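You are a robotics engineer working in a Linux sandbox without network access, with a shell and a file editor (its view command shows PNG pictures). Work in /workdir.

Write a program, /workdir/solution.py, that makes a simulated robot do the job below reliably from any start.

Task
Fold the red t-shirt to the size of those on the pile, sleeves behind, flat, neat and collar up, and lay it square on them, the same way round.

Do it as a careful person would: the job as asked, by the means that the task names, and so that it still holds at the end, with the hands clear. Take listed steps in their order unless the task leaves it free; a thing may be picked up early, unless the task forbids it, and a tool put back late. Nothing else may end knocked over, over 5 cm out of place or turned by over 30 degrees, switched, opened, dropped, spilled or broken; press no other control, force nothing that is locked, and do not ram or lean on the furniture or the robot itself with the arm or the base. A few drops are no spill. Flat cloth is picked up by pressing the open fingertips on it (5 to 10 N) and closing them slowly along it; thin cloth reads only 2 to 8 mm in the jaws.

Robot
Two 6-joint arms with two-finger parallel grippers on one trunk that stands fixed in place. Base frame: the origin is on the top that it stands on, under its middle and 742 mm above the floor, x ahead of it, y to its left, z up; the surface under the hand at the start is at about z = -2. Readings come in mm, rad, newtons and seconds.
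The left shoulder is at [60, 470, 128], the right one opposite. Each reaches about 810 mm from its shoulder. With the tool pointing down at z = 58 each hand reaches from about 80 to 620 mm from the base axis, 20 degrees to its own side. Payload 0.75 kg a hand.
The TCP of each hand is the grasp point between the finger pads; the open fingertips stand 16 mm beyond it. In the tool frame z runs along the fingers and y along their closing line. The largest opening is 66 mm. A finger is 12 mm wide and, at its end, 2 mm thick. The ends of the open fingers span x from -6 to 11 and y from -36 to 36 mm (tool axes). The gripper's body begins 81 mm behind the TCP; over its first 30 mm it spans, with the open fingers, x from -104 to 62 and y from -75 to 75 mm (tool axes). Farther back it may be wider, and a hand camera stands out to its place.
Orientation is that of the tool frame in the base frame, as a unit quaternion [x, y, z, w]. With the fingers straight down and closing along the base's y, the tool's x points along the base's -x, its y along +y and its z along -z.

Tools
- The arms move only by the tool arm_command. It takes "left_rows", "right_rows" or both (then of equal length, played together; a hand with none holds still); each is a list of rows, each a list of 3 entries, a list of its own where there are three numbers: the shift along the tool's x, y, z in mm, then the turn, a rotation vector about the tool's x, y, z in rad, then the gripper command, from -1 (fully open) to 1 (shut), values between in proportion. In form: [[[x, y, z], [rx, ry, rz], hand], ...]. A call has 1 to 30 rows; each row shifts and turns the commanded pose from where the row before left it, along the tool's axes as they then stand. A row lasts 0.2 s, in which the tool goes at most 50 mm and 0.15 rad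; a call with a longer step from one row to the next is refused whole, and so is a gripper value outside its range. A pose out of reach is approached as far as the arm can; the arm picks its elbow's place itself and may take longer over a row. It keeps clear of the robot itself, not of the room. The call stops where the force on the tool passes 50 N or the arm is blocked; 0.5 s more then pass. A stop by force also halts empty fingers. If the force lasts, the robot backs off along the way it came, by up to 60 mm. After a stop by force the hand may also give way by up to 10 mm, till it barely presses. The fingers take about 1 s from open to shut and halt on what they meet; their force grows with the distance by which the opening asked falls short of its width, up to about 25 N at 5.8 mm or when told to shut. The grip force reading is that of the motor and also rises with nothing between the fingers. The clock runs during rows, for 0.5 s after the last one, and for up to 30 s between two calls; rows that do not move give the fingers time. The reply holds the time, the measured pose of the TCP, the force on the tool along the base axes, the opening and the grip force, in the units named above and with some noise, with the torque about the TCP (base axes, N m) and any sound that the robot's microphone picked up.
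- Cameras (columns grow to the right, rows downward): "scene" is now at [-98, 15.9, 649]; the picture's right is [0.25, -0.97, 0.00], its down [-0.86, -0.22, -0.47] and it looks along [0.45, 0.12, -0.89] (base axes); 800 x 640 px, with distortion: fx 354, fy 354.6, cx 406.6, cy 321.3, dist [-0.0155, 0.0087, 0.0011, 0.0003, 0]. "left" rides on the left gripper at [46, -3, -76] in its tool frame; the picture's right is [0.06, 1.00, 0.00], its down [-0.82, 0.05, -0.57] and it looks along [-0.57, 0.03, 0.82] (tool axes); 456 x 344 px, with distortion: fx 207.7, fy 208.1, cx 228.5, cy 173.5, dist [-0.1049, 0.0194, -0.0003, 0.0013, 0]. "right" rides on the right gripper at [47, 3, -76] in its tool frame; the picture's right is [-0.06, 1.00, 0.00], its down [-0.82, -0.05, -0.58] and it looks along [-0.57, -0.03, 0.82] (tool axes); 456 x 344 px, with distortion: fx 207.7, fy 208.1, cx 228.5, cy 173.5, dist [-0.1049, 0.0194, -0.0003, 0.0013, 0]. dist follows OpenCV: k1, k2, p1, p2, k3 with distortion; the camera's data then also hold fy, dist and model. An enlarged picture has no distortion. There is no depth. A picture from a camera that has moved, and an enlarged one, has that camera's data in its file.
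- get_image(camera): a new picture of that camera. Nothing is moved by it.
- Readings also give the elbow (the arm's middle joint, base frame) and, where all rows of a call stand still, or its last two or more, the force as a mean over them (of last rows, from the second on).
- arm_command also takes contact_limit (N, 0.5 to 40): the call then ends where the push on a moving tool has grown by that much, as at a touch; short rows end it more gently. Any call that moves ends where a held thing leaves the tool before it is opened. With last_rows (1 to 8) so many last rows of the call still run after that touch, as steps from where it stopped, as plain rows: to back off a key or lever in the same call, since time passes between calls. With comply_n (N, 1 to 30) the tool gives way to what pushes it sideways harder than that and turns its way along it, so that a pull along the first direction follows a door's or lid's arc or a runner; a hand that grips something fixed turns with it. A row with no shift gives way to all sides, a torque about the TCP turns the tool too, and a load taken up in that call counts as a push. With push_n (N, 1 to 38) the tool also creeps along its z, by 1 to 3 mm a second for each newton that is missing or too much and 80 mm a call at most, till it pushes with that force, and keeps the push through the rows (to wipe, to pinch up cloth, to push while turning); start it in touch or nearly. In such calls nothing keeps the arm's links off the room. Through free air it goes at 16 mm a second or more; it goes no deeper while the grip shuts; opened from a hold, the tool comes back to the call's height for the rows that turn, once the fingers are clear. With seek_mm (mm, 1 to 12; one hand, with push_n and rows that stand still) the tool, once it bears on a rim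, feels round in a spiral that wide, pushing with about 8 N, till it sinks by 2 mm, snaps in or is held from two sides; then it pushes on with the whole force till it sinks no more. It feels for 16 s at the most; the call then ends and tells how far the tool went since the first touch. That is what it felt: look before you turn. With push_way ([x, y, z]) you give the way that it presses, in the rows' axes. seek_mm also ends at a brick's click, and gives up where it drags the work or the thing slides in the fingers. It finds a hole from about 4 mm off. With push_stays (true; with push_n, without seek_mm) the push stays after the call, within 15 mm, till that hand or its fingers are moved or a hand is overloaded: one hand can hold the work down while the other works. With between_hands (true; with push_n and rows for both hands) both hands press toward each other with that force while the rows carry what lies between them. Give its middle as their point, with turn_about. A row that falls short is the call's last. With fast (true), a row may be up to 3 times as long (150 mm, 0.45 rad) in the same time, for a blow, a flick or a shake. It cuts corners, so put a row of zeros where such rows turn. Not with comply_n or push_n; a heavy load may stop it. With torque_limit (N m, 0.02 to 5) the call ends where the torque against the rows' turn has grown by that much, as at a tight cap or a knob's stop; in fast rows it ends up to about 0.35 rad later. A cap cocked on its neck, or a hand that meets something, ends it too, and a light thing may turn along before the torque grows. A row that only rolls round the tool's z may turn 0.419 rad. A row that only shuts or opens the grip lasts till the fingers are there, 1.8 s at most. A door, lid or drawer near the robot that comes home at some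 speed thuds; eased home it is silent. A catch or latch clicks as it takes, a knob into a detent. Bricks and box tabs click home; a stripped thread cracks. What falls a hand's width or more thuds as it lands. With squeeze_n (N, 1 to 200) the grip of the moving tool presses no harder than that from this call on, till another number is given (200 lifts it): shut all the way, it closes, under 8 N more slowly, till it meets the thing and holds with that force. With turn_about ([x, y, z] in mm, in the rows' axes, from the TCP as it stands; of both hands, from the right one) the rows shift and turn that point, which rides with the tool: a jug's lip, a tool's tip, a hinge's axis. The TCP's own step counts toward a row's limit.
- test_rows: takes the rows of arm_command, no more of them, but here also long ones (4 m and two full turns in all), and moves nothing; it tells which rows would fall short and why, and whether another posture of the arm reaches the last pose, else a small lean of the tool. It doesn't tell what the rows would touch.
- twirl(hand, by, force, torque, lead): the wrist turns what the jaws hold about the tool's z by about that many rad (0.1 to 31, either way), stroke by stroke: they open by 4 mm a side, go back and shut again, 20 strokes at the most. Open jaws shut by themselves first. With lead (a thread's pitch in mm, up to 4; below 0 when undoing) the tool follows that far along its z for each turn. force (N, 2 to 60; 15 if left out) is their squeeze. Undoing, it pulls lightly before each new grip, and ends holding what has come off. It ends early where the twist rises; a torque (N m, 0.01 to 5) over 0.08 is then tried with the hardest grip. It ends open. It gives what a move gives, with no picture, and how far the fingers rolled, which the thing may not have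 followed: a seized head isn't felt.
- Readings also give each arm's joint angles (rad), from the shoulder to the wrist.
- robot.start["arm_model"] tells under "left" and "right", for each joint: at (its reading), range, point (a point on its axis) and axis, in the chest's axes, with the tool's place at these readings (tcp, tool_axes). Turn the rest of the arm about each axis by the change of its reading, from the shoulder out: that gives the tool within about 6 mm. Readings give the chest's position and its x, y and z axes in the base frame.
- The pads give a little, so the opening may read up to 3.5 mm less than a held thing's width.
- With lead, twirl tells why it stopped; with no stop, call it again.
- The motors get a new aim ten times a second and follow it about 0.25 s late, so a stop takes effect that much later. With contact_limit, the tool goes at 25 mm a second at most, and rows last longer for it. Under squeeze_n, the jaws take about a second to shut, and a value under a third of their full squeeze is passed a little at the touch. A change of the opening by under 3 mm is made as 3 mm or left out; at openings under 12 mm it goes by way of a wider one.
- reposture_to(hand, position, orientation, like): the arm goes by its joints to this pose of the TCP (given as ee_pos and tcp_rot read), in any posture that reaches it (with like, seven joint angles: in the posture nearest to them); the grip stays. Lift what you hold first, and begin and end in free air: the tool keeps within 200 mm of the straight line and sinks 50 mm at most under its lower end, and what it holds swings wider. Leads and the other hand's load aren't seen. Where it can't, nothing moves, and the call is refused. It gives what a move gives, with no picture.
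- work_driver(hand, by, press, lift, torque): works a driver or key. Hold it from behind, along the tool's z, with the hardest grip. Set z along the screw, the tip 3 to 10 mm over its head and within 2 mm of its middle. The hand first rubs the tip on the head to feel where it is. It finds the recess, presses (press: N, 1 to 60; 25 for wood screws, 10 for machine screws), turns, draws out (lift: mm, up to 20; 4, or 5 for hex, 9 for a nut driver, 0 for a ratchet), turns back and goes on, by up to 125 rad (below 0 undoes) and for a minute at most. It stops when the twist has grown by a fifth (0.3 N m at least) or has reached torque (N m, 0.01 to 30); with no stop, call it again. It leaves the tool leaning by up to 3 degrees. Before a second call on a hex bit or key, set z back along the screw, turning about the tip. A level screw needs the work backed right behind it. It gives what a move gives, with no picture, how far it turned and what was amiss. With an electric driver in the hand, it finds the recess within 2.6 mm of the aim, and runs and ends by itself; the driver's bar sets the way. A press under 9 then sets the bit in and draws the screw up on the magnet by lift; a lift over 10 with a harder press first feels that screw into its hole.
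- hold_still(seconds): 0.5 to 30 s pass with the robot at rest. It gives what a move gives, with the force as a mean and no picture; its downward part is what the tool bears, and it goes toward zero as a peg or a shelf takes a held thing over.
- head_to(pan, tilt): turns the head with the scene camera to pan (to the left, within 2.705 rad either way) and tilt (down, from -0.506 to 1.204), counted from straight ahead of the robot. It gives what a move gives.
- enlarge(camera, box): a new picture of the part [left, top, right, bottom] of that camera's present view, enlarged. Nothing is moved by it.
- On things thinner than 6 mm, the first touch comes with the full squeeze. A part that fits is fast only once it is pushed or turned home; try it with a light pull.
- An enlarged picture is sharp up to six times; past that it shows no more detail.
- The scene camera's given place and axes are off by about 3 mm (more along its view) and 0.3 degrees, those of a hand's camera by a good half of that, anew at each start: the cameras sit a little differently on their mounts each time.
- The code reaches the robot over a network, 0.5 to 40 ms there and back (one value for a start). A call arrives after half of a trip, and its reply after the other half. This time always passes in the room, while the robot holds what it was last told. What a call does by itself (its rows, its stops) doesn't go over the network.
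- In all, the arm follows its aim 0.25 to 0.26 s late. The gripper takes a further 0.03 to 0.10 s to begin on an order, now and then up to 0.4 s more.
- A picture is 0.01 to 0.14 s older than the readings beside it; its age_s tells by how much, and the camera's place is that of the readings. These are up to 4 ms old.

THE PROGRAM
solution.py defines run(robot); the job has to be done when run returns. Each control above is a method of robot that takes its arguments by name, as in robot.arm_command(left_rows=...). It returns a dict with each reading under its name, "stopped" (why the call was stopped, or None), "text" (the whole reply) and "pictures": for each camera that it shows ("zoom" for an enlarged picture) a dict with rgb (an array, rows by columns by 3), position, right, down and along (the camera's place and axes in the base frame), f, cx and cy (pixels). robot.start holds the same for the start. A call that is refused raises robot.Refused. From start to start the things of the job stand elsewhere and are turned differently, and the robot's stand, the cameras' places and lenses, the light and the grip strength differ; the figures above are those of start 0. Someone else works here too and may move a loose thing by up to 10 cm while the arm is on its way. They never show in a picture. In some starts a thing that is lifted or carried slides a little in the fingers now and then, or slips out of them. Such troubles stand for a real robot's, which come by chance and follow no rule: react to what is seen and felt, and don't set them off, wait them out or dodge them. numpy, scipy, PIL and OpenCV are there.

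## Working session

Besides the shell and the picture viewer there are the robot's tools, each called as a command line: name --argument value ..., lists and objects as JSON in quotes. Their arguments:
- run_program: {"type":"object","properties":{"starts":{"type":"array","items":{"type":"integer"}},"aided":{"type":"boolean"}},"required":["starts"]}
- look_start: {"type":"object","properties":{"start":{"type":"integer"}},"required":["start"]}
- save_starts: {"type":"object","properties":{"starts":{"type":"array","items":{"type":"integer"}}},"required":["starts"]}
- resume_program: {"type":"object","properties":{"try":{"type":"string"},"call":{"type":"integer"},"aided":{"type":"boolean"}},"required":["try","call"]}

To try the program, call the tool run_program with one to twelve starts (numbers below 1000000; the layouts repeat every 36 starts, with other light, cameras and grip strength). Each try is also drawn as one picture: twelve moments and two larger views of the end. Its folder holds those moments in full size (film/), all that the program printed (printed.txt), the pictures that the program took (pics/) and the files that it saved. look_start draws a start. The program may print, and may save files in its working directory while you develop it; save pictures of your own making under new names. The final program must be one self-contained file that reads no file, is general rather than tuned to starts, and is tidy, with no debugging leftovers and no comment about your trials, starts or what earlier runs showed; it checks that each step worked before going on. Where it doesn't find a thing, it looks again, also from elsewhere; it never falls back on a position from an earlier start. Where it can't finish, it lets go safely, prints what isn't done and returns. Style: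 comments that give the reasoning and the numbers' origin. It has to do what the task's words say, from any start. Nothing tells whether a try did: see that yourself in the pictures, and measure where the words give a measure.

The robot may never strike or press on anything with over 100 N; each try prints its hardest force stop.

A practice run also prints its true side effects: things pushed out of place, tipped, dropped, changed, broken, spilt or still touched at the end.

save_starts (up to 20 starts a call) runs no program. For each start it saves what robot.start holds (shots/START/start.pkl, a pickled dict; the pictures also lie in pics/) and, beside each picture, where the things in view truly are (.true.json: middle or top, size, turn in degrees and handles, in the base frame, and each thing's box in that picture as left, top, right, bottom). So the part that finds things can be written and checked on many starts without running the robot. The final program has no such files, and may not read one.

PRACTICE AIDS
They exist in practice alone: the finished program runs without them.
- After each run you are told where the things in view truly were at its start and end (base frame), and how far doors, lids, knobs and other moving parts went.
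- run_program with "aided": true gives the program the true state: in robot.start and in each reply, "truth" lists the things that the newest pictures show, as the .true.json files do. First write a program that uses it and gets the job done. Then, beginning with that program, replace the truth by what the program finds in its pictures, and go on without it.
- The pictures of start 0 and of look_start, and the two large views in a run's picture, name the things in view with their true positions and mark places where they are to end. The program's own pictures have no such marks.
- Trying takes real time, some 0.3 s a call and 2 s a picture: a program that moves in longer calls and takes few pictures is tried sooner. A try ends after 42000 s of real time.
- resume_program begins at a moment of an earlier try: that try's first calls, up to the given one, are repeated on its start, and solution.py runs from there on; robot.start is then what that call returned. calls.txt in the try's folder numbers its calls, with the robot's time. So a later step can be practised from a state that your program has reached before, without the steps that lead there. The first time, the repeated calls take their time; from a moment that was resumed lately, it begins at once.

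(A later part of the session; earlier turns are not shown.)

```bash
cd /workdir && cat src/a_base.py src/b_see.py | tail -n +420; cat src/c_arms.py
```

```text
# The folded shirt is gauged against the pile at both ends of each side, going round from the left shoulder.
OUTWARD = np.repeat([1, -1j, -1, 1j], 2)
ENDWARD = OUTWARD * np.tile([1j, -1j], 4)
FLUSH = np.array([7, 5, 3, 3, 1, 1, 3, 3])          # what the gauges read on a twin of the pile's shirts
SETTLING = np.array([-12, -1, 6, 5, 6, 12, -3, 1])  # how they change as the shirt is let go and patted flat

Packet = namedtuple("Packet", "box overhangs aside faults")


def jutting(outline, box, camera, held):
    """How far anything sticks out of the folded shirt's box."""
    # What stands higher than the rest seems farther from the camera than it is.
    nearer = outline.points - 14 * unit(outline.points - complex(*camera[:2]))
    beyond = np.minimum(box.beyond(outline.points).max(axis=1), box.beyond(nearer).max(axis=1))
    for place in held:      # the fingers draw out a tuft, which sinks back when they let go
        beyond[np.abs(outline.points - place) < 75] -= 15
    if held:
        return beyond.max()
    # A broad tongue under the cross fold passes for the box's end. Lying low, it looks 8 mm longer than it is.
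    own = box.frame.own(outline.points)
    fold = -own.real[(own.real < 0) & (np.abs(own.imag) < 0.36 * box.width)]
    return max(beyond.max(), fold.max() - np.percentile(fold, 25) - 8)


def judge_packet(outline, picture, pile, held=()):
    """Measure the folded shirt on the pile, which may still be `held` at two places: how far it stands out at
    each gauge, how far left of its middle the collar lies, and its faults, each as a part of what is allowed."""
    box = fit_box(outline, pile.frame.axis)
    own, middle = pile.frame.own(outline.points), pile.frame.own(box.frame.origin)
    reach = [dot(own, out)[dot(own - middle, end) > 45].max(initial=0) for out, end in zip(OUTWARD, ENDWARD)]
    overhangs = reach - np.abs(dot(complex(pile.length, pile.width) / 2, OUTWARD)) - FLUSH
    collar, clarity = find_collar(picture, box.frame.along(box.length / 2), PACKET_HEIGHT + 8, 36 + 60j)
    aside = box.frame.own(collar.origin).imag
    if held:
        overhangs += SETTLING
        overhangs[0] = overhangs[:2].mean()     # the pinched shoulder goes half way to the level of the free one
        aside -= 7                              # the pinch draws the collar toward itself
    collar_end, right, fold_end, left = sides = overhangs.reshape(4, 2)
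    around = box.filled(60)
    bare = box.beyond(around[picture.sample(picture.green, around, PILE_HEIGHT - 10)]).max(axis=1)
    # The task allows 25 mm in size and at the edges, and 15 mm for what sticks out.
    return Packet(box, overhangs, aside, {
        "its length is wrong": abs(collar_end.max() + fold_end.max()) / 25,
        "its width is wrong": abs(right.max() + left.max()) / 25,
        "its edges are off the pile's": np.abs(overhangs).max() / 25,
        "it lies askew": np.abs(np.diff(sides)).max() / 25,
        "it leaves the pile bare": np.sort(np.r_[bare, np.zeros(4)])[-4] / 25,
        "something sticks out": jutting(outline, box, picture.position, held) / 15,
        "it is not square": (1 - outline.area / (box.length * box.width)) / (0.22 if held else 0.15),
        "its collar is not in the middle": abs(aside) / 27,
        "its collar does not show": (0.047 / max(clarity, 0.03)) ** 2})


def hand_error(views, outline, place, floor=None):
    """How far a hand has to aim beside `place` to meet it, or None if the shirt isn't as in `outline`.

    The hand's readings are up to 1 cm and 6 degrees off, but its camera is true to its fingers. So the hand is
    shifted and turned about its fingertips till the edge in its `views` (picture, read pose) lies on the outline.
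    `floor` is the height that it read on the table.
    """
    tips, cameras, rays = [], [], []
    for picture, pose in views:
        edge = picture.shirt_edge()
        seen = landing(picture.position, edge, outline.height)
        chosen = np.unique(np.round(seen / 4), return_index=True)[1]
        for ray in edge[chosen[np.abs(seen[chosen] - place) < 200]]:
            tips.append(pose.point((0, 0, 0)))
            cameras.append(picture.position - tips[-1])
            rays.append(ray)
    if len(rays) < 15:
        return None
    tips, cameras, rays = map(np.array, (tips, cameras, rays))

    def edge_with(error):
        spin = Rotation.from_rotvec(error[3:])
        return landing(tips + error[:3] + spin.apply(cameras), spin.apply(rays), outline.height)

    expected = np.array([0, 0, 0 if floor is None else TABLE_Z - floor, 0, 0, 0])
    stiffness = np.diag(1 / np.array([12, 12, 7 if floor is None else 1.5, 0.04, 0.04, 0.04]) ** 2)
    error = expected.astype(float)
    for doubt in (30, 25, 20, 15, 12, 10, 8, 8, 6, 6, 6, 6):
        seen = edge_with(error)
        gap, partner = outline.tree.query(xy(seen))
        normal = outline.normals[partner]
        slope = np.array([dot(edge_with(error + nudge) - seen, normal) / 1e-4 for nudge in 1e-4 * np.eye(6)])
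        # The edge's height is unsure, which tells the more the flatter a ray is. Six points in a row count as one.
        slant = dot(rays @ (1, 1j, 0), normal) / rays[:, 2]
        unsure = 1 + (np.abs(seen - place) / 50) ** 2 + (slant * (1 + outline.height / 4)) ** 2
        pull = slope / (6 * 1.5 ** 2 * unsure) / (1 + gap ** 2 / (doubt ** 2 + 9 * unsure)) ** 2
        miss = dot(seen - outline.points[partner], normal)
        error -= np.linalg.solve(pull @ slope.T + stiffness, pull @ miss + stiffness @ (error - expected))
    agreeing = np.average(gap < 6 + outline.height / 3, weights=1 / unsure)
    return -complex(*error[:2]) if agreeing > 0.5 and np.hypot(*error[:2]) < 35 else None


def find_tub(picture):
    """Places covered by the tub. Only under it is there blue both at table and at rim height."""
    places = grid(100 - 700j, 760 + 760j, 10)
    covered = picture.sample(picture.blue, places, 0) & picture.sample(picture.blue, places, TUB_HEIGHT)
    covered = cv2.morphologyEx(covered.astype(np.uint8), cv2.MORPH_CLOSE, np.ones((5, 5)))
    covered = cv2.morphologyEx(covered, cv2.MORPH_OPEN, np.ones((5, 5)))
    return places[cv2.dilate(covered, np.ones((5, 5))) > 0]     # the rim is wider than the foot


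# ------------------------------------------------------------------ poses of the hands

def leaning(lean):
    """The rotation that swings downward fingertips toward `lean`, by its length."""
    return Rotation.from_rotvec([lean.imag, -lean.real, 0]).as_matrix()


def orientation(facing, lean=0j):
    """Fingers down, the tool's -x along `facing`; then leaning."""
    return leaning(lean) @ [[-facing.real, -facing.imag, 0], [-facing.imag, facing.real, 0], [0, 0, -1]]


class Pose(namedtuple("Pose", "place z rot opening")):
    """Where the fingertips are, how the tool is turned and how far it is open."""

    def moved(self, by=0, up=0, **changes):
        return self._replace(place=self.place + by, z=self.z + up, **changes)

    def point(self, in_tool):
        return xyz(self.place, self.z) + np.asarray(in_tool) @ self.rot.T

    @property
    def facing(self):
        return unit(complex(self.rot[1, 1] - self.rot[0, 0], -self.rot[1, 0] - self.rot[0, 1]))

    @property
    def lowest(self):
        """The height of the lowest corner of the fingertips, which span x from -6 to 11."""
        return self.point([(x, y * self.opening / 2, 0) for x in (-6, 11) for y in (-1, 1)])[:, 2].min()

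    @property
    def lean(self):
        return np.arccos(np.clip(-self.rot[2, 2], -1, 1))


def joints(hand, pose):
    """Heading, upper arm from upright, elbow from straight, forearm's twist, wrist's bend and tool's roll."""
    x, y, z = pose.point((0, 0, -WRIST_TO_TIP)) - xyz(SHOULDER[hand], SHOULDER_Z)
    span = np.clip(np.linalg.norm((x, y, z)), 10, UPPER_ARM + FOREARM)
    elbow = np.arccos((span ** 2 - UPPER_ARM ** 2 - FOREARM ** 2) / (2 * UPPER_ARM * FOREARM))
    heading, upper = np.arctan2(y, x), np.arctan2(np.hypot(x, y), z) - np.angle(UPPER_ARM + FOREARM * turn(elbow))
    tool = Rotation.from_euler("ZY", (heading, upper + elbow)).as_matrix().T @ pose.rot
    sideways = tool[0] + 1j * tool[1]
    twist = np.angle(sideways[2] ** 2) / 2
    sideways /= turn(twist)
    return np.array([heading, upper, elbow, twist, np.arctan2(sideways[2].real, tool[2, 2]),
                     np.arctan2(*sideways[:2].imag)])


def pose_of(hand, angles, opening):
    heading, upper, elbow = angles[:3]
    wrist = (UPPER_ARM + FOREARM * turn(elbow)) * turn(upper)      # up + i * outward
    rot = (Rotation.from_euler("ZY", (heading, upper + elbow)) * Rotation.from_euler("ZYZ", angles[3:])).as_matrix()
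    x, y, z = WRIST_TO_TIP * rot[:, 2]
    return Pose(SHOULDER[hand] + wrist.imag * turn(heading) + complex(x, y), SHOULDER_Z + wrist.real + z, rot, opening)


def reachable(hand, pose):
    angles = joints(hand, pose)
    return np.all((JOINT_RANGES[:, 0] < angles) & (angles < JOINT_RANGES[:, 1]))


def clear_of_wall(pose):
    return pose.point(BODY)[:, 0].max() < FAR_LIMIT - 30


def has_room(hand, pose):
    """Whether the forearm and the gripper's body keep clear of the mast, the arm's own base and the wall."""
    body = pose.point(BODY)[:, :2] @ (1, 1j)
    forearm = SHOULDER[hand] + np.linspace(0.5, 1, 11) * (body[-1] - SHOULDER[hand])
    return (abs(pose.place - MAST) > 120 and np.abs(np.r_[body, forearm] - MAST).min() > 85
            and np.abs(body - SHOULDER[hand]).min() > 143 and clear_of_wall(pose))


def carrying(hand, place, z, facing, opening=0, lean=0j):
    """The pose at a place. If the reach asks for that, it leans away from the shoulder, and at last falls a little short."""
    away = unit(place - SHOULDER[hand])
    for short, kept in product((0, 10, 20, 35), lean * np.array([1, 0.6, 0.3, 0])):
        for more in np.arange(0, 1.55 - abs(kept), 0.05):
            pose = Pose(place - short * away, z, orientation(facing, kept + more * away), opening)
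            if reachable(hand, pose) and clear_of_wall(pose):
                return pose
    raise Failed(f"the {hand} hand does not reach far enough")


def nearest_reachable(hand, pose):
    """The pose with the fingers swung as little as the reach asks.
    The wrist stays bent down and to one side: passing through straight it would have to flip."""
    swings = sorted(grid(-1.4 - 1.4j, 0.5 + 0.5j, 0.1).ravel(), key=abs)
    for short, swing in product((0, 15, 35), swings):
        swung = pose.moved(short * unit(SHOULDER[hand] - pose.place), rot=pose.rot @ leaning(swing))
        twist, bend = joints(hand, swung)[3:5]
        if -0.2 < twist < 1.35 and bend * np.cos(twist) > 0.25 and reachable(hand, swung) and has_room(hand, swung):
            return swung
    raise Failed(f"the {hand} hand does not reach far enough")


def apart(poses):
    left, right = (pose.point(BODY) for pose in poses)
    return np.linalg.norm(left[:, None] - right, axis=2).min() > 90


def carrying_both(places, heights, facings, tilt=0j):
    """Poses for the left and the right hand side by side, their bodies leaning apart as far as they must."""
    inward = unit(places[1] - places[0])
    for lean in np.arange(0, 1.3, 0.1):
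        poses = [carrying(hand, place, z, facing, 0, tilt + lean * inward * SIDE[hand])
                 for hand, place, z, facing in zip(HANDS, places, heights, facings)]
        if apart(poses):
            return poses
    raise Failed("the hands would meet")


def withdrawn(hand, pose, distance):
    """The pose drawn back along the fingers, or more steeply if there is no room behind them."""
    x, y, z = -distance * pose.rot[:, 2]
    lean = pose.lean * unit(complex(*pose.rot[:2, 2]))
    for part in (1, 0.5, 0):
        back = carrying(hand, pose.place + part * complex(x, y), pose.z + max(z, distance / 2), pose.facing,
                        pose.opening, lean)
        if has_room(hand, back):
            break
    return back


def looking(hand, pose):
    """The pose from which the hand's camera has the place of `pose` and its surroundings in clear view."""
    back = withdrawn(hand, pose.moved(opening=FULL_OPENING), 125)
    aside = back.moved(-35 * pose.facing)
    return aside if reachable(hand, aside) and has_room(hand, aside) else back


# A pinch on the cloth's edge: one finger on the cloth and one, `outward` of it, on the table, so that
# all layers come between them. `slack` is how far the closing line may be turned from `outward`.
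# The hand faces to the side of `facing`, or else away from its shoulder. On thick cloth the inner finger
# would hold the outer one off the table, and the lowest layers would pass under it: so the hand is tilted
# by `dip`, outer finger down, and goes inward by `scoop` as it shuts.
Grip = namedtuple("Grip", "place outward opening slack facing dip scoop", defaults=[None, 0, 0])


def pinching(hand, grip):
    """(cost, pose) for each way to make a pinch. For reach, the hand leans about the closing line."""
    away = grip.facing or grip.place - SHOULDER[hand]
    ways = []
    for twist, lean in product(np.linspace(-1, 1, 7) * grip.slack, np.arange(0, 1.01, 0.05)):
        facing = 1j * grip.outward * turn(twist)
        facing *= 1 if dot(facing, away) > 0 else -1
        # The fingers' ends span x from -6 to 11; leaning, they bear on the corner at 11.
        bearing = 2.5 + 6 * min(1, lean / 0.3)
        rot = orientation(facing, lean * facing)
        rot = rot @ Rotation.from_rotvec([grip.dip * np.sign(dot(1j * facing, grip.outward)), 0, 0]).as_matrix()
        pose = Pose(grip.place + bearing * facing, TABLE_Z, rot, grip.opening)
        if has_room(hand, pose) and reachable(hand, pose) and reachable(hand, pose.moved(up=45)):
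            ways.append((lean + 0.7 * abs(twist), pose))
    return ways


def plan_pinch(grips):
    """The most upright poses for one or two pinches that keep the hands apart, or None."""
    ways = product(*(pinching(hand, grip) for hand, grip in grips.items()))
    for way in sorted(ways, key=lambda way: sum(cost ** 2 for cost, _ in way)):
        poses = [pose for _, pose in way]
        if len(poses) == 1 or apart(poses):
            return dict(zip(grips, poses))
    return None


# ------------------------------------------------------------------ moving

class Arms:
    """Turns way points into rows. Rows count from the commanded pose, so that is kept here as `aim`."""

    def __init__(self, robot):
        self.robot = robot
        self.readings = robot.hold_still(seconds=0.5)
        self.aim = {hand: self.read(hand) for hand in HANDS}

    def read(self, hand):
        rot = Rotation.from_quat(self.readings[hand + "_tcp_rot"]).as_matrix()
        x, y, z = np.array(self.readings[hand + "_ee_pos"]) + TCP_TO_TIP * rot[:, 2]
        return Pose(complex(x, y), z, rot, min(self.readings[hand + "_opening"], FULL_OPENING))

    def holds(self, hand):
        """Empty jaws read 0; one ply of the shirt reads about 1 mm."""
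        return self.aim[hand].opening == 0 and self.read(hand).opening > 0.6

    def move(self, ways, step=46, **options):
        """Go through each hand's list of poses, both hands in step. Returns the hand that touched, if any."""
        tracks = {hand: [self.aim[hand]] for hand in ways}
        legs = list(zip(*ways.values()))
        for goals, stride in zip(legs, np.broadcast_to(step, len(legs))):
            starts = [track[-1] for track in tracks.values()]
            turns = [Rotation.from_matrix(a.rot.T @ b.rot).as_rotvec() for a, b in zip(starts, goals)]
            longest = max(np.hypot(abs(b.place - a.place), b.z - a.z) for a, b in zip(starts, goals))
            count = int(np.ceil(max(1, longest / stride, np.linalg.norm(turns, axis=1).max() / 0.147)))
            for track, a, b, spin in zip(tracks.values(), starts, goals, turns):
                track += [Pose(a.place + part * (b.place - a.place), a.z + part * (b.z - a.z),
                               a.rot @ Rotation.from_rotvec(part * spin).as_matrix(), b.opening)
                          for part in np.arange(1, count + 1) / count]
        played, touched = self.play({hand: track[:MOST_ROWS + 1] for hand, track in tracks.items()}, options)
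        rest = {hand: track[played + 1:] for hand, track in tracks.items()}
        return self.move(rest, **options) if any(rest.values()) and not touched else touched

    def play(self, tracks, options):
        """One call. Returns how many rows it played, and the hand that touched, if any.

        A row that falls short ends the call. If that was by under a centimetre, the move can go on from there.
        """
        rows = {hand + "_rows": [self.row(a, b) for a, b in zip(track, track[1:])] for hand, track in tracks.items()}
        try:
            self.readings = self.robot.arm_command(**rows, **options)
        except self.robot.Refused as refusal:
            raise Failed(f"a move was refused: {refusal}") from None
        stopped = self.readings["stopped"] or ""
        touch = re.search(r"\((\w+) hand\).*as much as was asked", stopped)
        short = re.search(r"(\w+) hand out of reach.*?row (\d+).*?short by (\d+)", self.readings["text"])
        played = int(short[2]) if short else max(map(len, rows.values()))
        for hand, track in tracks.items():
            self.aim[hand] = track[played]
            if stopped or short:
                self.settle(hand)
        if stopped and not touch:
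            raise Failed(f"a move was {stopped.split(' (the')[0]}")
        if short and int(short[3]) >= 10:
            raise Failed(f"the {short[1]} hand does not reach far enough")
        return played, touch and touch[1]

    def settle(self, hand):
        """Count on from where the hand has really got to."""
        self.aim[hand] = self.read(hand)._replace(opening=self.aim[hand].opening)

    @staticmethod
    def row(a, b):
        tcp = (0, 0, -TCP_TO_TIP)
        return [(a.rot.T @ (b.point(tcp) - a.point(tcp))).tolist(),
                Rotation.from_matrix(a.rot.T @ b.rot).as_rotvec().tolist(),
                float(np.clip(1 - 2 * b.opening / FULL_OPENING, -1, 1))]

    def swing(self, hand, goal):
        """Way points on which all joints turn evenly, so that none meets its end; raised where they would dip."""
        start, parts, way = self.aim[hand], np.linspace(0, 1, 5)[1:-1], []
        for part in parts:
            angles = (1 - part) * joints(hand, start) + part * joints(hand, goal)
            pose, lowest = pose_of(hand, angles, goal.opening), start.z + part * (goal.z - start.z)
            while (pose.z < lowest or not clear_of_wall(pose)) and angles[1] > JOINT_RANGES[1, 0]:
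                angles[1] -= 0.02
                pose = pose_of(hand, angles, goal.opening)
            way.append(pose)
        return way + [goal]

    def approach(self, hand, goal):
        """Bring the empty hand to a pose over the table, at last along its fingers."""
        self.move({hand: self.swing(hand, withdrawn(hand, goal, 75)) + [goal]})

    def touch_down(self, hands, surface=TABLE_Z):
        """Lower the hands till they touch. Joint friction also sets off the stop, so high ones don't count."""
        hands = list(hands)
        for _ in range(10):
            touched = self.move({hand: [self.aim[hand]._replace(z=surface - 20)] for hand in hands},
                                step=5, contact_limit=5)
            if touched and self.read(touched).lowest < surface + 14:
                hands.remove(touched)
            if not hands:
                return
            if not touched:
                break
        raise Failed("the fingers did not find the table")

    def pressed(self, hand):
        """The aim that makes a touching hand press with 5 to 10 N.

        The soft arm gives with the square of its reach, and a little outward too.
        """
        out = self.aim[hand].place - SHOULDER[hand]
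        depth = 2.5 + 1.1 * (abs(out) / 200) ** 2
        return self.aim[hand].moved(-0.4 * depth * unit(out))._replace(z=self.read(hand).z - depth)

    def shut(self, shifts):
        """Shut the fingers while the hands shift, and wait till they are there: the cloth reads 8 mm at most."""
        ways = {hand: [self.aim[hand].moved(shift, opening=0)] * 2 for hand, shift in shifts.items()}
        if any(shifts.values()):    # in steps, so that the hands keep up with the fingers
            for hand, shift in shifts.items():
                ways[hand][:0] = [self.aim[hand].moved(part * shift, opening=opening) for part, opening
                                  in zip(np.linspace(0.2, 1, 7), np.linspace(self.aim[hand].opening, 15, 7))]
        self.move(ways, squeeze_n=24)
        for _ in range(3):
            if max(self.read(hand).opening for hand in shifts) > 8:
                self.readings = self.robot.hold_still(seconds=0.5)
```

```bash
cd /workdir && sed -n 1,400p src/d_job.py
```

```text
# ------------------------------------------------------------------ room on the table

FAR_LIMIT = 615             # the room's wall may stand just beyond this x
ROBOT_FEET = np.concatenate([grid(-50 - 50j, 50 + 50j, 10).ravel(),         # the camera's mast
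                             grid(-100 + 360j, 170 + 600j, 10).ravel(),     # the arms' base plates
                             grid(-100 - 600j, 170 - 360j, 10).ravel()])


# The shirt is laid on the pile by both hands. Here both reach all of the pile, each from a good side.
BERTH = Frame(275 - 230j, turn(-0.5))
WORKPLACE = Frame(225 + 200j, turn(-0.8))       # for the halved shirt
MID_TABLE = 330 + 90j                           # of the free part that both hands reach


def crowding(obstacles, places, margin=25):
    """How badly `places` come within `margin` of the obstacles (a cKDTree)."""
    gap = obstacles.query(xy(places), distance_upper_bound=margin)[0]
    return np.sum((1 - np.minimum(gap, margin) / margin) ** 2)


def choose_workplace(obstacles):
    """Where to lay the halved shirt: the frame in the middle of its fold, pointing to its collar.

    It lies aslant, left of the pile's berth, so that the right hand still reaches its left shoulder.
    """
    shape = mirrored(np.array([-30 + 190j, 115 + 230j, 215 + 160j]), 10)

    def cost(frame):
        return (30 * crowding(obstacles, frame.at(shape), 20) + abs(frame.origin - WORKPLACE.origin)
                + 200 * abs(np.angle(frame.axis / WORKPLACE.axis)))

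    return min((Frame(WORKPLACE.origin + shift, WORKPLACE.axis * turn(angle))
                for shift in grid(-30 - 40j, 30 + 0j, 10).ravel() for angle in (-0.1, 0, 0.1)), key=cost)


def choose_bed(obstacles):
    """Where to lay the shirt out flat: the frame in the middle of its hem, pointing to its collar."""
    shape = mirrored(np.array([-20 + 190j, 40 + 190j, 60 + 160j, 250 + 160j, 330 + 215j, 430 + 150j]), 10)

    def cost(frame):
        return (30 * crowding(obstacles, frame.at(shape), 30) + 0.5 * abs(frame.origin - (140 + 120j))
                + 100 * abs(np.angle(frame.axis) + 0.1))

    beds = [Frame(origin, turn(angle)) for origin in grid(140 + 60j, 160 + 180j, 10).ravel()
            for angle in np.arange(-0.3, 0.11, 0.1)]
    return min((bed for bed in beds if abs(bed.at(-155j) - MAST) > 135), key=cost)


def choose_landing(obstacles, span):
    """Where to end a lay of the half-open shirt: the frame between two hands `span` apart."""
    shape = mirrored(np.array([35 + 1j * (span / 2 + 45), -50 + 1j * (span / 2 + 45), -130 + 180j, -320 + 165j]), 10)

    def cost(frame):
        return (30 * crowding(obstacles, frame.at(shape), 30) + abs(frame.origin.real - 520)
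                + 0.3 * abs(frame.origin.imag - 120) + 150 * abs(np.angle(frame.axis)))

    return min((Frame(origin, turn(angle)) for origin in grid(440 - 40j, 530 + 200j, 10).ravel()
                for angle in np.arange(-0.3, 0.31, 0.1)), key=cost)


# ------------------------------------------------------------------ sliding the pile

FRICTION_RADIUS = 76        # the mean distance of the pile's underside from its middle


def near(frame, goal, distance, angle):
    return abs(frame.origin - goal.origin) < distance and abs(np.angle(frame.axis / goal.axis)) < angle


class Push:
    """Pushes that take a box from one frame to another along an arc. The frames may hold arrays.

    The box stays against both fingertips if the line of its friction on the table passes between them.
    """

    def __init__(self, box, start, goal):
        self.box, self.start = box, start
        self.angle = np.angle(goal.axis / start.axis)
        self.way = start.own(goal.origin) * turn(-self.angle / 2) / np.sinc(self.angle / 2 / np.pi) + 1e-6
        self.inward = turn(np.round(np.angle(self.way) * 2 / np.pi) * np.pi / 2)
        corner = complex(box.length, box.width) / 2 / self.inward
        self.depth, breadth = np.abs(corner.real), np.abs(corner.imag)
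        slant = np.angle(self.way / self.inward)
        line = -FRICTION_RADIUS ** 2 * self.angle / dot(self.way, self.inward) - self.depth * np.tan(slant)
        self.offset = np.clip(line, 52 - breadth, breadth - 52)        # both fingers well within the side
        travel = np.abs(self.way + 1j * self.angle * self.inward * (1j * self.offset - self.depth))
        self.cost = np.where((np.abs(slant) < 0.6) & (np.abs(line) < breadth - 35),
                             150 + travel + 400 * slant ** 2 + 0.02 * line ** 2, np.inf)

    def poses(self, obstacles, leans):
        """The right hand's way, or None if something is in it. The hand leans, so that only its tips touch."""
        parts = np.linspace(0, 1, 7)
        frames = [Frame(self.start.at(part * self.way * np.sinc(angle / 2 / np.pi) * turn(angle / 2)),
                        self.start.axis * turn(angle)) for part, angle in zip(parts, parts * self.angle)]
        # The tips come down 30 mm from the pile, which gives by about 12 mm before it slides.
        stations = [(frames[0], 30)] + [(frame, -12) for frame in frames] + [(frames[-1], 20)]
        tips = np.array([frame.at(self.inward * complex(-self.depth - gap, self.offset)) for frame, gap in stations])
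        ways = np.array([frame.axis * self.inward for frame, _ in stations])
        met = [crowding(obstacles, self.box._replace(frame=frame).filled(-6), 10) for frame in frames[::2]]
        if max(met) > met[0] or crowding(obstacles, np.r_[tips + 36j * ways, tips - 36j * ways], 15):
            return None
        for lean, facing in product(leans, (1, -1)):
            poses = [Pose(tip, TABLE_Z, orientation(facing * way, lean * way), FULL_OPENING)
                     for tip, way in zip(tips, ways)]
            if all(reachable("right", pose) and has_room("right", pose) for pose in poses):
                wrist_flips = np.abs(np.diff([joints("right", pose) for pose in poses], axis=0)).max() > 1
                if not wrist_flips:
                    return poses
        return None


def plan_slide(box, goal, leeway, obstacles):
    """The hand's way for the first of the one or two pushes that take a box to `goal`, or None."""
    shifts, angles = np.array(list(product(np.r_[0, leeway * turn(np.arange(6) * np.pi / 3)], (-0.1, 0, 0.1)))).T
    ends = Frame(goal.origin + shifts, goal.axis * turn(angles.real))
    amiss = 2 * np.abs(shifts) + 200 * np.abs(angles)
    places = (box.frame.origin + goal.origin) / 2 + grid(-160 - 160j, 160 + 160j, 20).ravel()
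    axes = box.frame.axis * (goal.axis / box.frame.axis) ** np.linspace(0, 1, 5)
    stops = Frame(*np.array([*zip(*ends), *product(places, axes)]).T)
    onward = Push(box, Frame(stops.origin[:, None], stops.axis[:, None]), ends).cost
    np.fill_diagonal(onward, 0)     # the first stops are the ends themselves
    onward += amiss
    costs = Push(box, box.frame, stops).cost + onward.min(axis=1)
    for leans, i in product([(0.55, 0.45, 0.35), (0.2, 0.1)], np.argsort(costs)[:np.isfinite(costs).sum()]):
        k = onward[i].argmin()
        stop, end = Frame(stops.origin[i], stops.axis[i]), Frame(ends.origin[k], ends.axis[k])
        poses = Push(box, box.frame, stop).poses(obstacles, leans)
        if poses and (i == k or Push(box, stop, end).poses(obstacles, leans)):
            return poses
    return None


# ------------------------------------------------------------------ the job

GAZES = [(0.15, 0.95), (-0.35, 0.95), (0.6, 0.95), (0.0, 1.2)]      # the first takes in the whole top
HANG_Z = 470                # the shirt, 430 long, hangs free from here
MOST_LAYS, MOST_HALVINGS, MOST_STACKINGS, MOST_ATTEMPTS = 10, 3, 7, 5


def trail(pull):
    """(ahead of the fold's place, above the table, tilt of the hands) for laying the shirt down halved.

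    Going on while still high drags the hem's half straight before the other one comes down on it. Tilting the
    hands lets it hang lower. Each brings the hem about 18 mm farther out, and each is one unit of `pull`.
    """
    drag, tilt = min(pull, 1), 0.45 * max(pull - 1, 0)
    return [(260 + 60 * drag, 280, tilt), (260 + 55 * drag, 240 - 35 * drag, tilt), (205 - 15 * drag, 190, tilt),
            (120, 105 - 15 * drag, 0.7 * tilt), (0, 10, 0)]


class Zigzag(namedtuple("Zigzag", "along aside angle width sweep")):
    """The hands' way for laying the hanging halved shirt on the pile, relative to that.

    Going right and down, they drag the right sleeve and side onto the pile. Where they turn back, the right fold
    forms. Going left they lay the front over it, and the short left side is drawn under as it meets the pile.
    The hanging shirt bends toward its cross fold, so the hands come in from `sweep` nearer the collar's end.
    """

    def frame(self, pile):
        return pile.frame.carry(Frame(complex(self.along, self.aside), turn(self.angle)))

    def stations(self):
        """(place, height above the pile, tilt of the hands)"""
        left = 0.5j * self.width
        return [(self.sweep + 160j, 345, 0), (0.3 * self.sweep + 4j - left, self.width + 5, 0.3),
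                (0.15 * self.sweep + 9j - left, self.width - 55, 0.5), (-33j, 55, 0.7), (40j, 36, 0.7), (left - 13j, 24, 0.7)]

    def amended(self, packet):
        """The way that best undoes the overhangs which this one gave. Part of them is chance, so not in full."""
        effects = np.array([OUTWARD.real, OUTWARD.imag, 70 * dot(1j * ENDWARD, OUTWARD), np.abs(OUTWARD.imag) / 2,
                            (0, 0.1, 0, -0.06, -0.26, 0, 0, 0)])
        weighted = effects / np.array([9, 6, 4, 5, 5, 7, 4, 4]) ** 2        # each gauge's scatter
        stiffness = np.diag(1 / np.array([20, 20, 0.06, 20, 40]) ** 2)      # how far each is likely to be off
        # The sides are never quite straight, so they are aimed a little inside the pile's.
        # Moving the right fold by a few mm also brings the collar nearer to the middle.
        wanted = np.clip(-3 - packet.aside / 3, -5, 2) * np.abs(OUTWARD.imag)
        change = np.linalg.solve(weighted @ effects.T + stiffness, weighted @ (wanted - packet.overhangs))
        return Zigzag(*np.clip(self + 0.8 * change, (-50, -40, -0.2, 150, -40), (50, 40, 0.2, 205, 100)))


class Job:
    def __init__(self, robot):
        self.robot = robot
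        self.arms = Arms(robot)
        self.gaze = None
        self.pile = None        # where the pile was last known to be
        self.top = None         # the red shirt's box, while it lies on the pile and hides it
        self.home = None        # where the pile stood before it was slid
        self.floor = TABLE_Z    # the table's height as last felt
        self.waist = WAIST      # amended by how this cloth slides on this table
        self.obstacles = self.taken = cKDTree(xy(ROBOT_FEET))
        self.tried = []         # where the hands last laid the hanging shirt down, or failed to get hold of it

    # ---- looking

    def picture(self, camera):
        return Picture(self.robot.get_image(camera=camera)["pictures"][camera])

    def close_up(self, overview, places, height):
        pixels = overview.pixels(xyz(places, TABLE_Z + height))
        size = overview.red.shape[::-1]
        box = np.r_[np.maximum(pixels.min(axis=0) - 20, 0), np.minimum(pixels.max(axis=0) + 20, size)]
        return Picture(self.robot.enlarge(camera="scene", box=box.astype(int).tolist())["pictures"]["zoom"])

    def search(self, name, find):
        """Look round till `find` finds its thing in a picture. Returns both."""
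        for gaze in GAZES:
            if gaze != self.gaze:
                self.robot.head_to(pan=gaze[0], tilt=gaze[1])
                self.gaze = gaze
            picture = self.picture("scene")
            found = find(picture)
            if found is not None:
                return picture, found
        raise Failed(f"{name} is nowhere to be seen")

    def see_shirt(self, height=3):
        """The shirt's outline, taking its edge to lie `height` above the table, and the picture it is from."""
        overview, rough = self.search("the red t-shirt", lambda picture: picture.shirt(height))
        picture = self.close_up(overview, rough.points, height)
        return picture.shirt(height) or rough, picture

    def see_pile(self, turned=1):
        """Under the red shirt the pile is followed by that; `turned` is about how far it has been turned since."""
        if self.top:
            before = self.top.frame
            self.top = fit_box(self.see_shirt(PACKET_HEIGHT)[0], before.axis * turned)
            self.pile = self.pile._replace(frame=self.top.frame.carry(before.relative(self.pile.frame)))
        else:
            about = self.pile and self.pile.frame.axis * turned
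            overview, rough = self.search("the pile", lambda picture: find_pile(picture, about))
            self.pile = find_pile(self.close_up(overview, rough.filled(30), PILE_HEIGHT), about) or rough
        return self.pile

    def survey(self):
        """Note what stands on the table, or is to stand there."""
        picture, pile = self.search("the pile", find_pile)
        self.obstacles = cKDTree(xy(np.r_[pile.filled(12), find_tub(picture), ROBOT_FEET]))
        self.taken = cKDTree(np.r_[self.obstacles.data, xy(pile._replace(frame=BERTH).filled(12))])

    def park(self, hands=HANDS, aside=470):
        """Take the hands out of the camera's view of the table."""
        ways = {}
        for hand in hands:
            now, place = self.arms.aim[hand], complex(250, SIDE[hand] * aside)
            facing = turn(-np.clip(joints(hand, now)[5], -EASY_ROLL, EASY_ROLL))
            ways[hand] = self.arms.swing(hand, carrying(hand, place, 230, facing, now.opening))
        self.arms.move(ways)
        for hand in hands:
            self.arms.settle(hand)

    # ---- pinching

    def view(self, hand):
        return self.picture(hand), self.arms.read(hand)

    def pinch(self, grips, outline):
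        """Pinch the shirt's edge with one hand or both. Returns where the fingers have closed, as the scene camera sees it."""
        arms, poses, self.tried = self.arms, plan_pinch(grips), []
        if poses is None:
            raise Failed("the shirt's edge is out of reach")
        arms.move({hand: arms.swing(hand, looking(hand, pose)) for hand, pose in poses.items()})
        views = {hand: self.view(hand) for hand in grips}
        shifts = {hand: hand_error([views[hand]], outline, grip.place) for hand, grip in grips.items()}
        if None in shifts.values():
            raise Failed("the shirt no longer lies as it was seen")
        empty = list(grips)
        for deeper in (0, 4, 8):
            goals = {hand: poses[hand].moved(shifts[hand] - deeper * grips[hand].outward, 20 + outline.height,
                                             opening=grips[hand].opening + 2 * deeper) for hand in empty}
            arms.move({hand: [goal] for hand, goal in goals.items()})
            arms.touch_down(empty)
            arms.move({hand: [arms.pressed(hand).moved(up=-deeper / 3)] for hand in empty})
            self.correct({hand: goal.place - shifts[hand] for hand, goal in goals.items()}, grips, outline, views, shifts)
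            arms.shut({hand: -grips[hand].scoop * grips[hand].outward for hand in empty})
            empty = [hand for hand in empty if not arms.holds(hand)]
            if not empty:
                return {hand: arms.read(hand).place - shifts[hand] for hand in grips}
            arms.move({hand: [goals[hand].moved(opening=0), goals[hand]] for hand in empty})
        self.tried = [grip.place for grip in grips.values()]
        raise Failed("the fingers did not get hold of the cloth")

    def correct(self, wanted, grips, outline, views, shifts):
        """With the fingertips down their height is certain: look again, and set them down anew if they are off."""
        arms = self.arms
        for _ in range(2):
            ways = {}
            for hand, place in wanted.items():
                now, aim = arms.read(hand), arms.aim[hand]
                floor = now.lowest - (not grips[hand].dip) * outline.height / 3
                shift = hand_error([views[hand], self.view(hand)], outline, grips[hand].place, floor)
                shifts[hand] = shifts[hand] if shift is None else shift
                error = place + shifts[hand] - now.place
                if abs(error) > 4.5:
                    lifted = aim._replace(z=now.z + 20 + outline.height)
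                    ways[hand] = [lifted, lifted.moved(error), aim.moved(error)]
            if not ways:
                return
            arms.move(ways, step=[46, 10, 14])
            wanted = {hand: wanted[hand] for hand in ways}

    def release(self, hands, wipe=None, opening=26):
        """Open, stroke the pinched edge flat in the direction `wipe`, and draw back."""
        ways = {}
        for hand in hands:
            opened = self.arms.aim[hand].moved(opening=opening)
            wiped = opened.moved(wipe[hand] if wipe else 0)
            ways[hand] = [opened, wiped, withdrawn(hand, wiped, 80)]
        self.arms.move(ways, step=[20, 14, 40])

    def let_go(self):
        """After a mishap: lay what is still held on the table, trailing it so that it stays spread; clear the hands."""
        arms = self.arms
        holding = [hand for hand in HANDS if arms.holds(hand) and arms.read(hand).z > TABLE_Z + 25]
        others = [hand for hand in HANDS if hand not in holding]
        if others:
            self.release(others, opening=36)
            self.park(others)
        if holding:
            held = {hand: arms.aim[hand] for hand in holding}
            middle = np.mean([pose.place for pose in held.values()])
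            end = choose_landing(self.obstacles, 300)
            stations = ((middle, 250), (end.at(-250), HANG_Z), (end.at(-290), 340), (end.at(-20), TABLE_Z + 30))
            arms.move({hand: [easy_pose(hand, pose.place - middle + place, z, pose.facing) for place, z in stations]
                       for hand, pose in held.items()})
            self.release(holding, opening=36)
            self.park(holding)

    def recover(self):
        """Let go with care; if that fails too, just open the hands and raise them."""
        for steps in ([self.let_go], [lambda: self.release(HANDS, opening=50), self.park], [self.park]):
            try:
                for step in steps:
                    step()
                return
            except Failed as trouble:
                print(f"While letting go: {trouble}.")

    # ---- spreading the shirt out

    def spread(self):
        """Lift the shirt and lay it down till it lies flat and face up, hem toward the robot.

        Hanging it by the cuffs brings out the hem, and hanging it by the hem the rest, so these take turns.
        """
        by_hem = False
        for count in range(MOST_LAYS):
            outline, picture = self.see_shirt()
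            chest = find_chest(outline, picture)
            if find_flat(outline, chest, 10 + count):
                return
            self.survey()
            corners = find_hem_corners(outline, chest)
            grips = corners and share_out([corner_grip(corner, 7) for corner in corners])
            in_vain = grips and by_hem and self.just_tried(corners)
            face_down = not chest and outline.area > 0.87 * FLAT_AREA
            by_hem = grips and plan_pinch(grips) and (face_down or not in_vain)
            try:
                if not by_hem:
                    self.lay_by_corners(picture.shirt(7) or outline, chest)
                elif in_vain:
                    self.turn_over(grips, outline)
                else:
                    self.lay_by_hem(grips, outline)
            except Failed as trouble:
                print(f"Trying again: {trouble}.")
                self.let_go()
        raise Failed("the shirt would not lie flat")

    def just_tried(self, corners):
        return self.tried and all(np.abs(np.array(self.tried) - corner[0]).min() < 70 for corner in corners)

    def lay_by_corners(self, outline, chest):
        """Hanging from both cuffs, the shirt falls open. They lie to either side of the chest; where
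        that doesn't show, try what may be the hem, or else two corners far apart, which bring out the others."""
        def worth(pair):
            (a, _, bend_a), (b, _, bend_b) = pair
            if self.just_tried(pair):
                return 0
            if chest:
                return abs(chest.own(a).imag - chest.own(b).imag) + 0.4 * sum(min(chest.own(c).real, 0) for c in (a, b))
            hem = min(bend_a, bend_b) > 0.9 and could_be_hem(outline, a, b)
            return abs(a - b) + 40 * (min(bend_a, 1.6) + min(bend_b, 1.6)) + 250 * hem

        def free(grips):
            outer_fingers = np.array([grip.place + 20 * grip.outward for grip in grips.values()])
            return not crowding(self.obstacles, outer_fingers, 12) and plan_pinch(grips)

        choices = [share_out([corner_grip(corner) for corner in pair])
                   for pair in sorted(combinations(outline.corners(), 2), key=worth, reverse=True)]
        astray = MID_TABLE - outline.points.mean()
        if not any(map(free, choices[:1])) and abs(astray) > 100:
            leading = sorted(outline.corners(), key=lambda corner: -dot(corner[0], unit(astray)) - 30 * corner[2])
            for corner, hand in product(leading, HANDS):
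                if free({hand: corner_grip(corner)}):
                    return self.drag(hand, corner_grip(corner), outline, 110 * unit(astray))
        grips = next(filter(free, choices), None)
        if grips is None:
```

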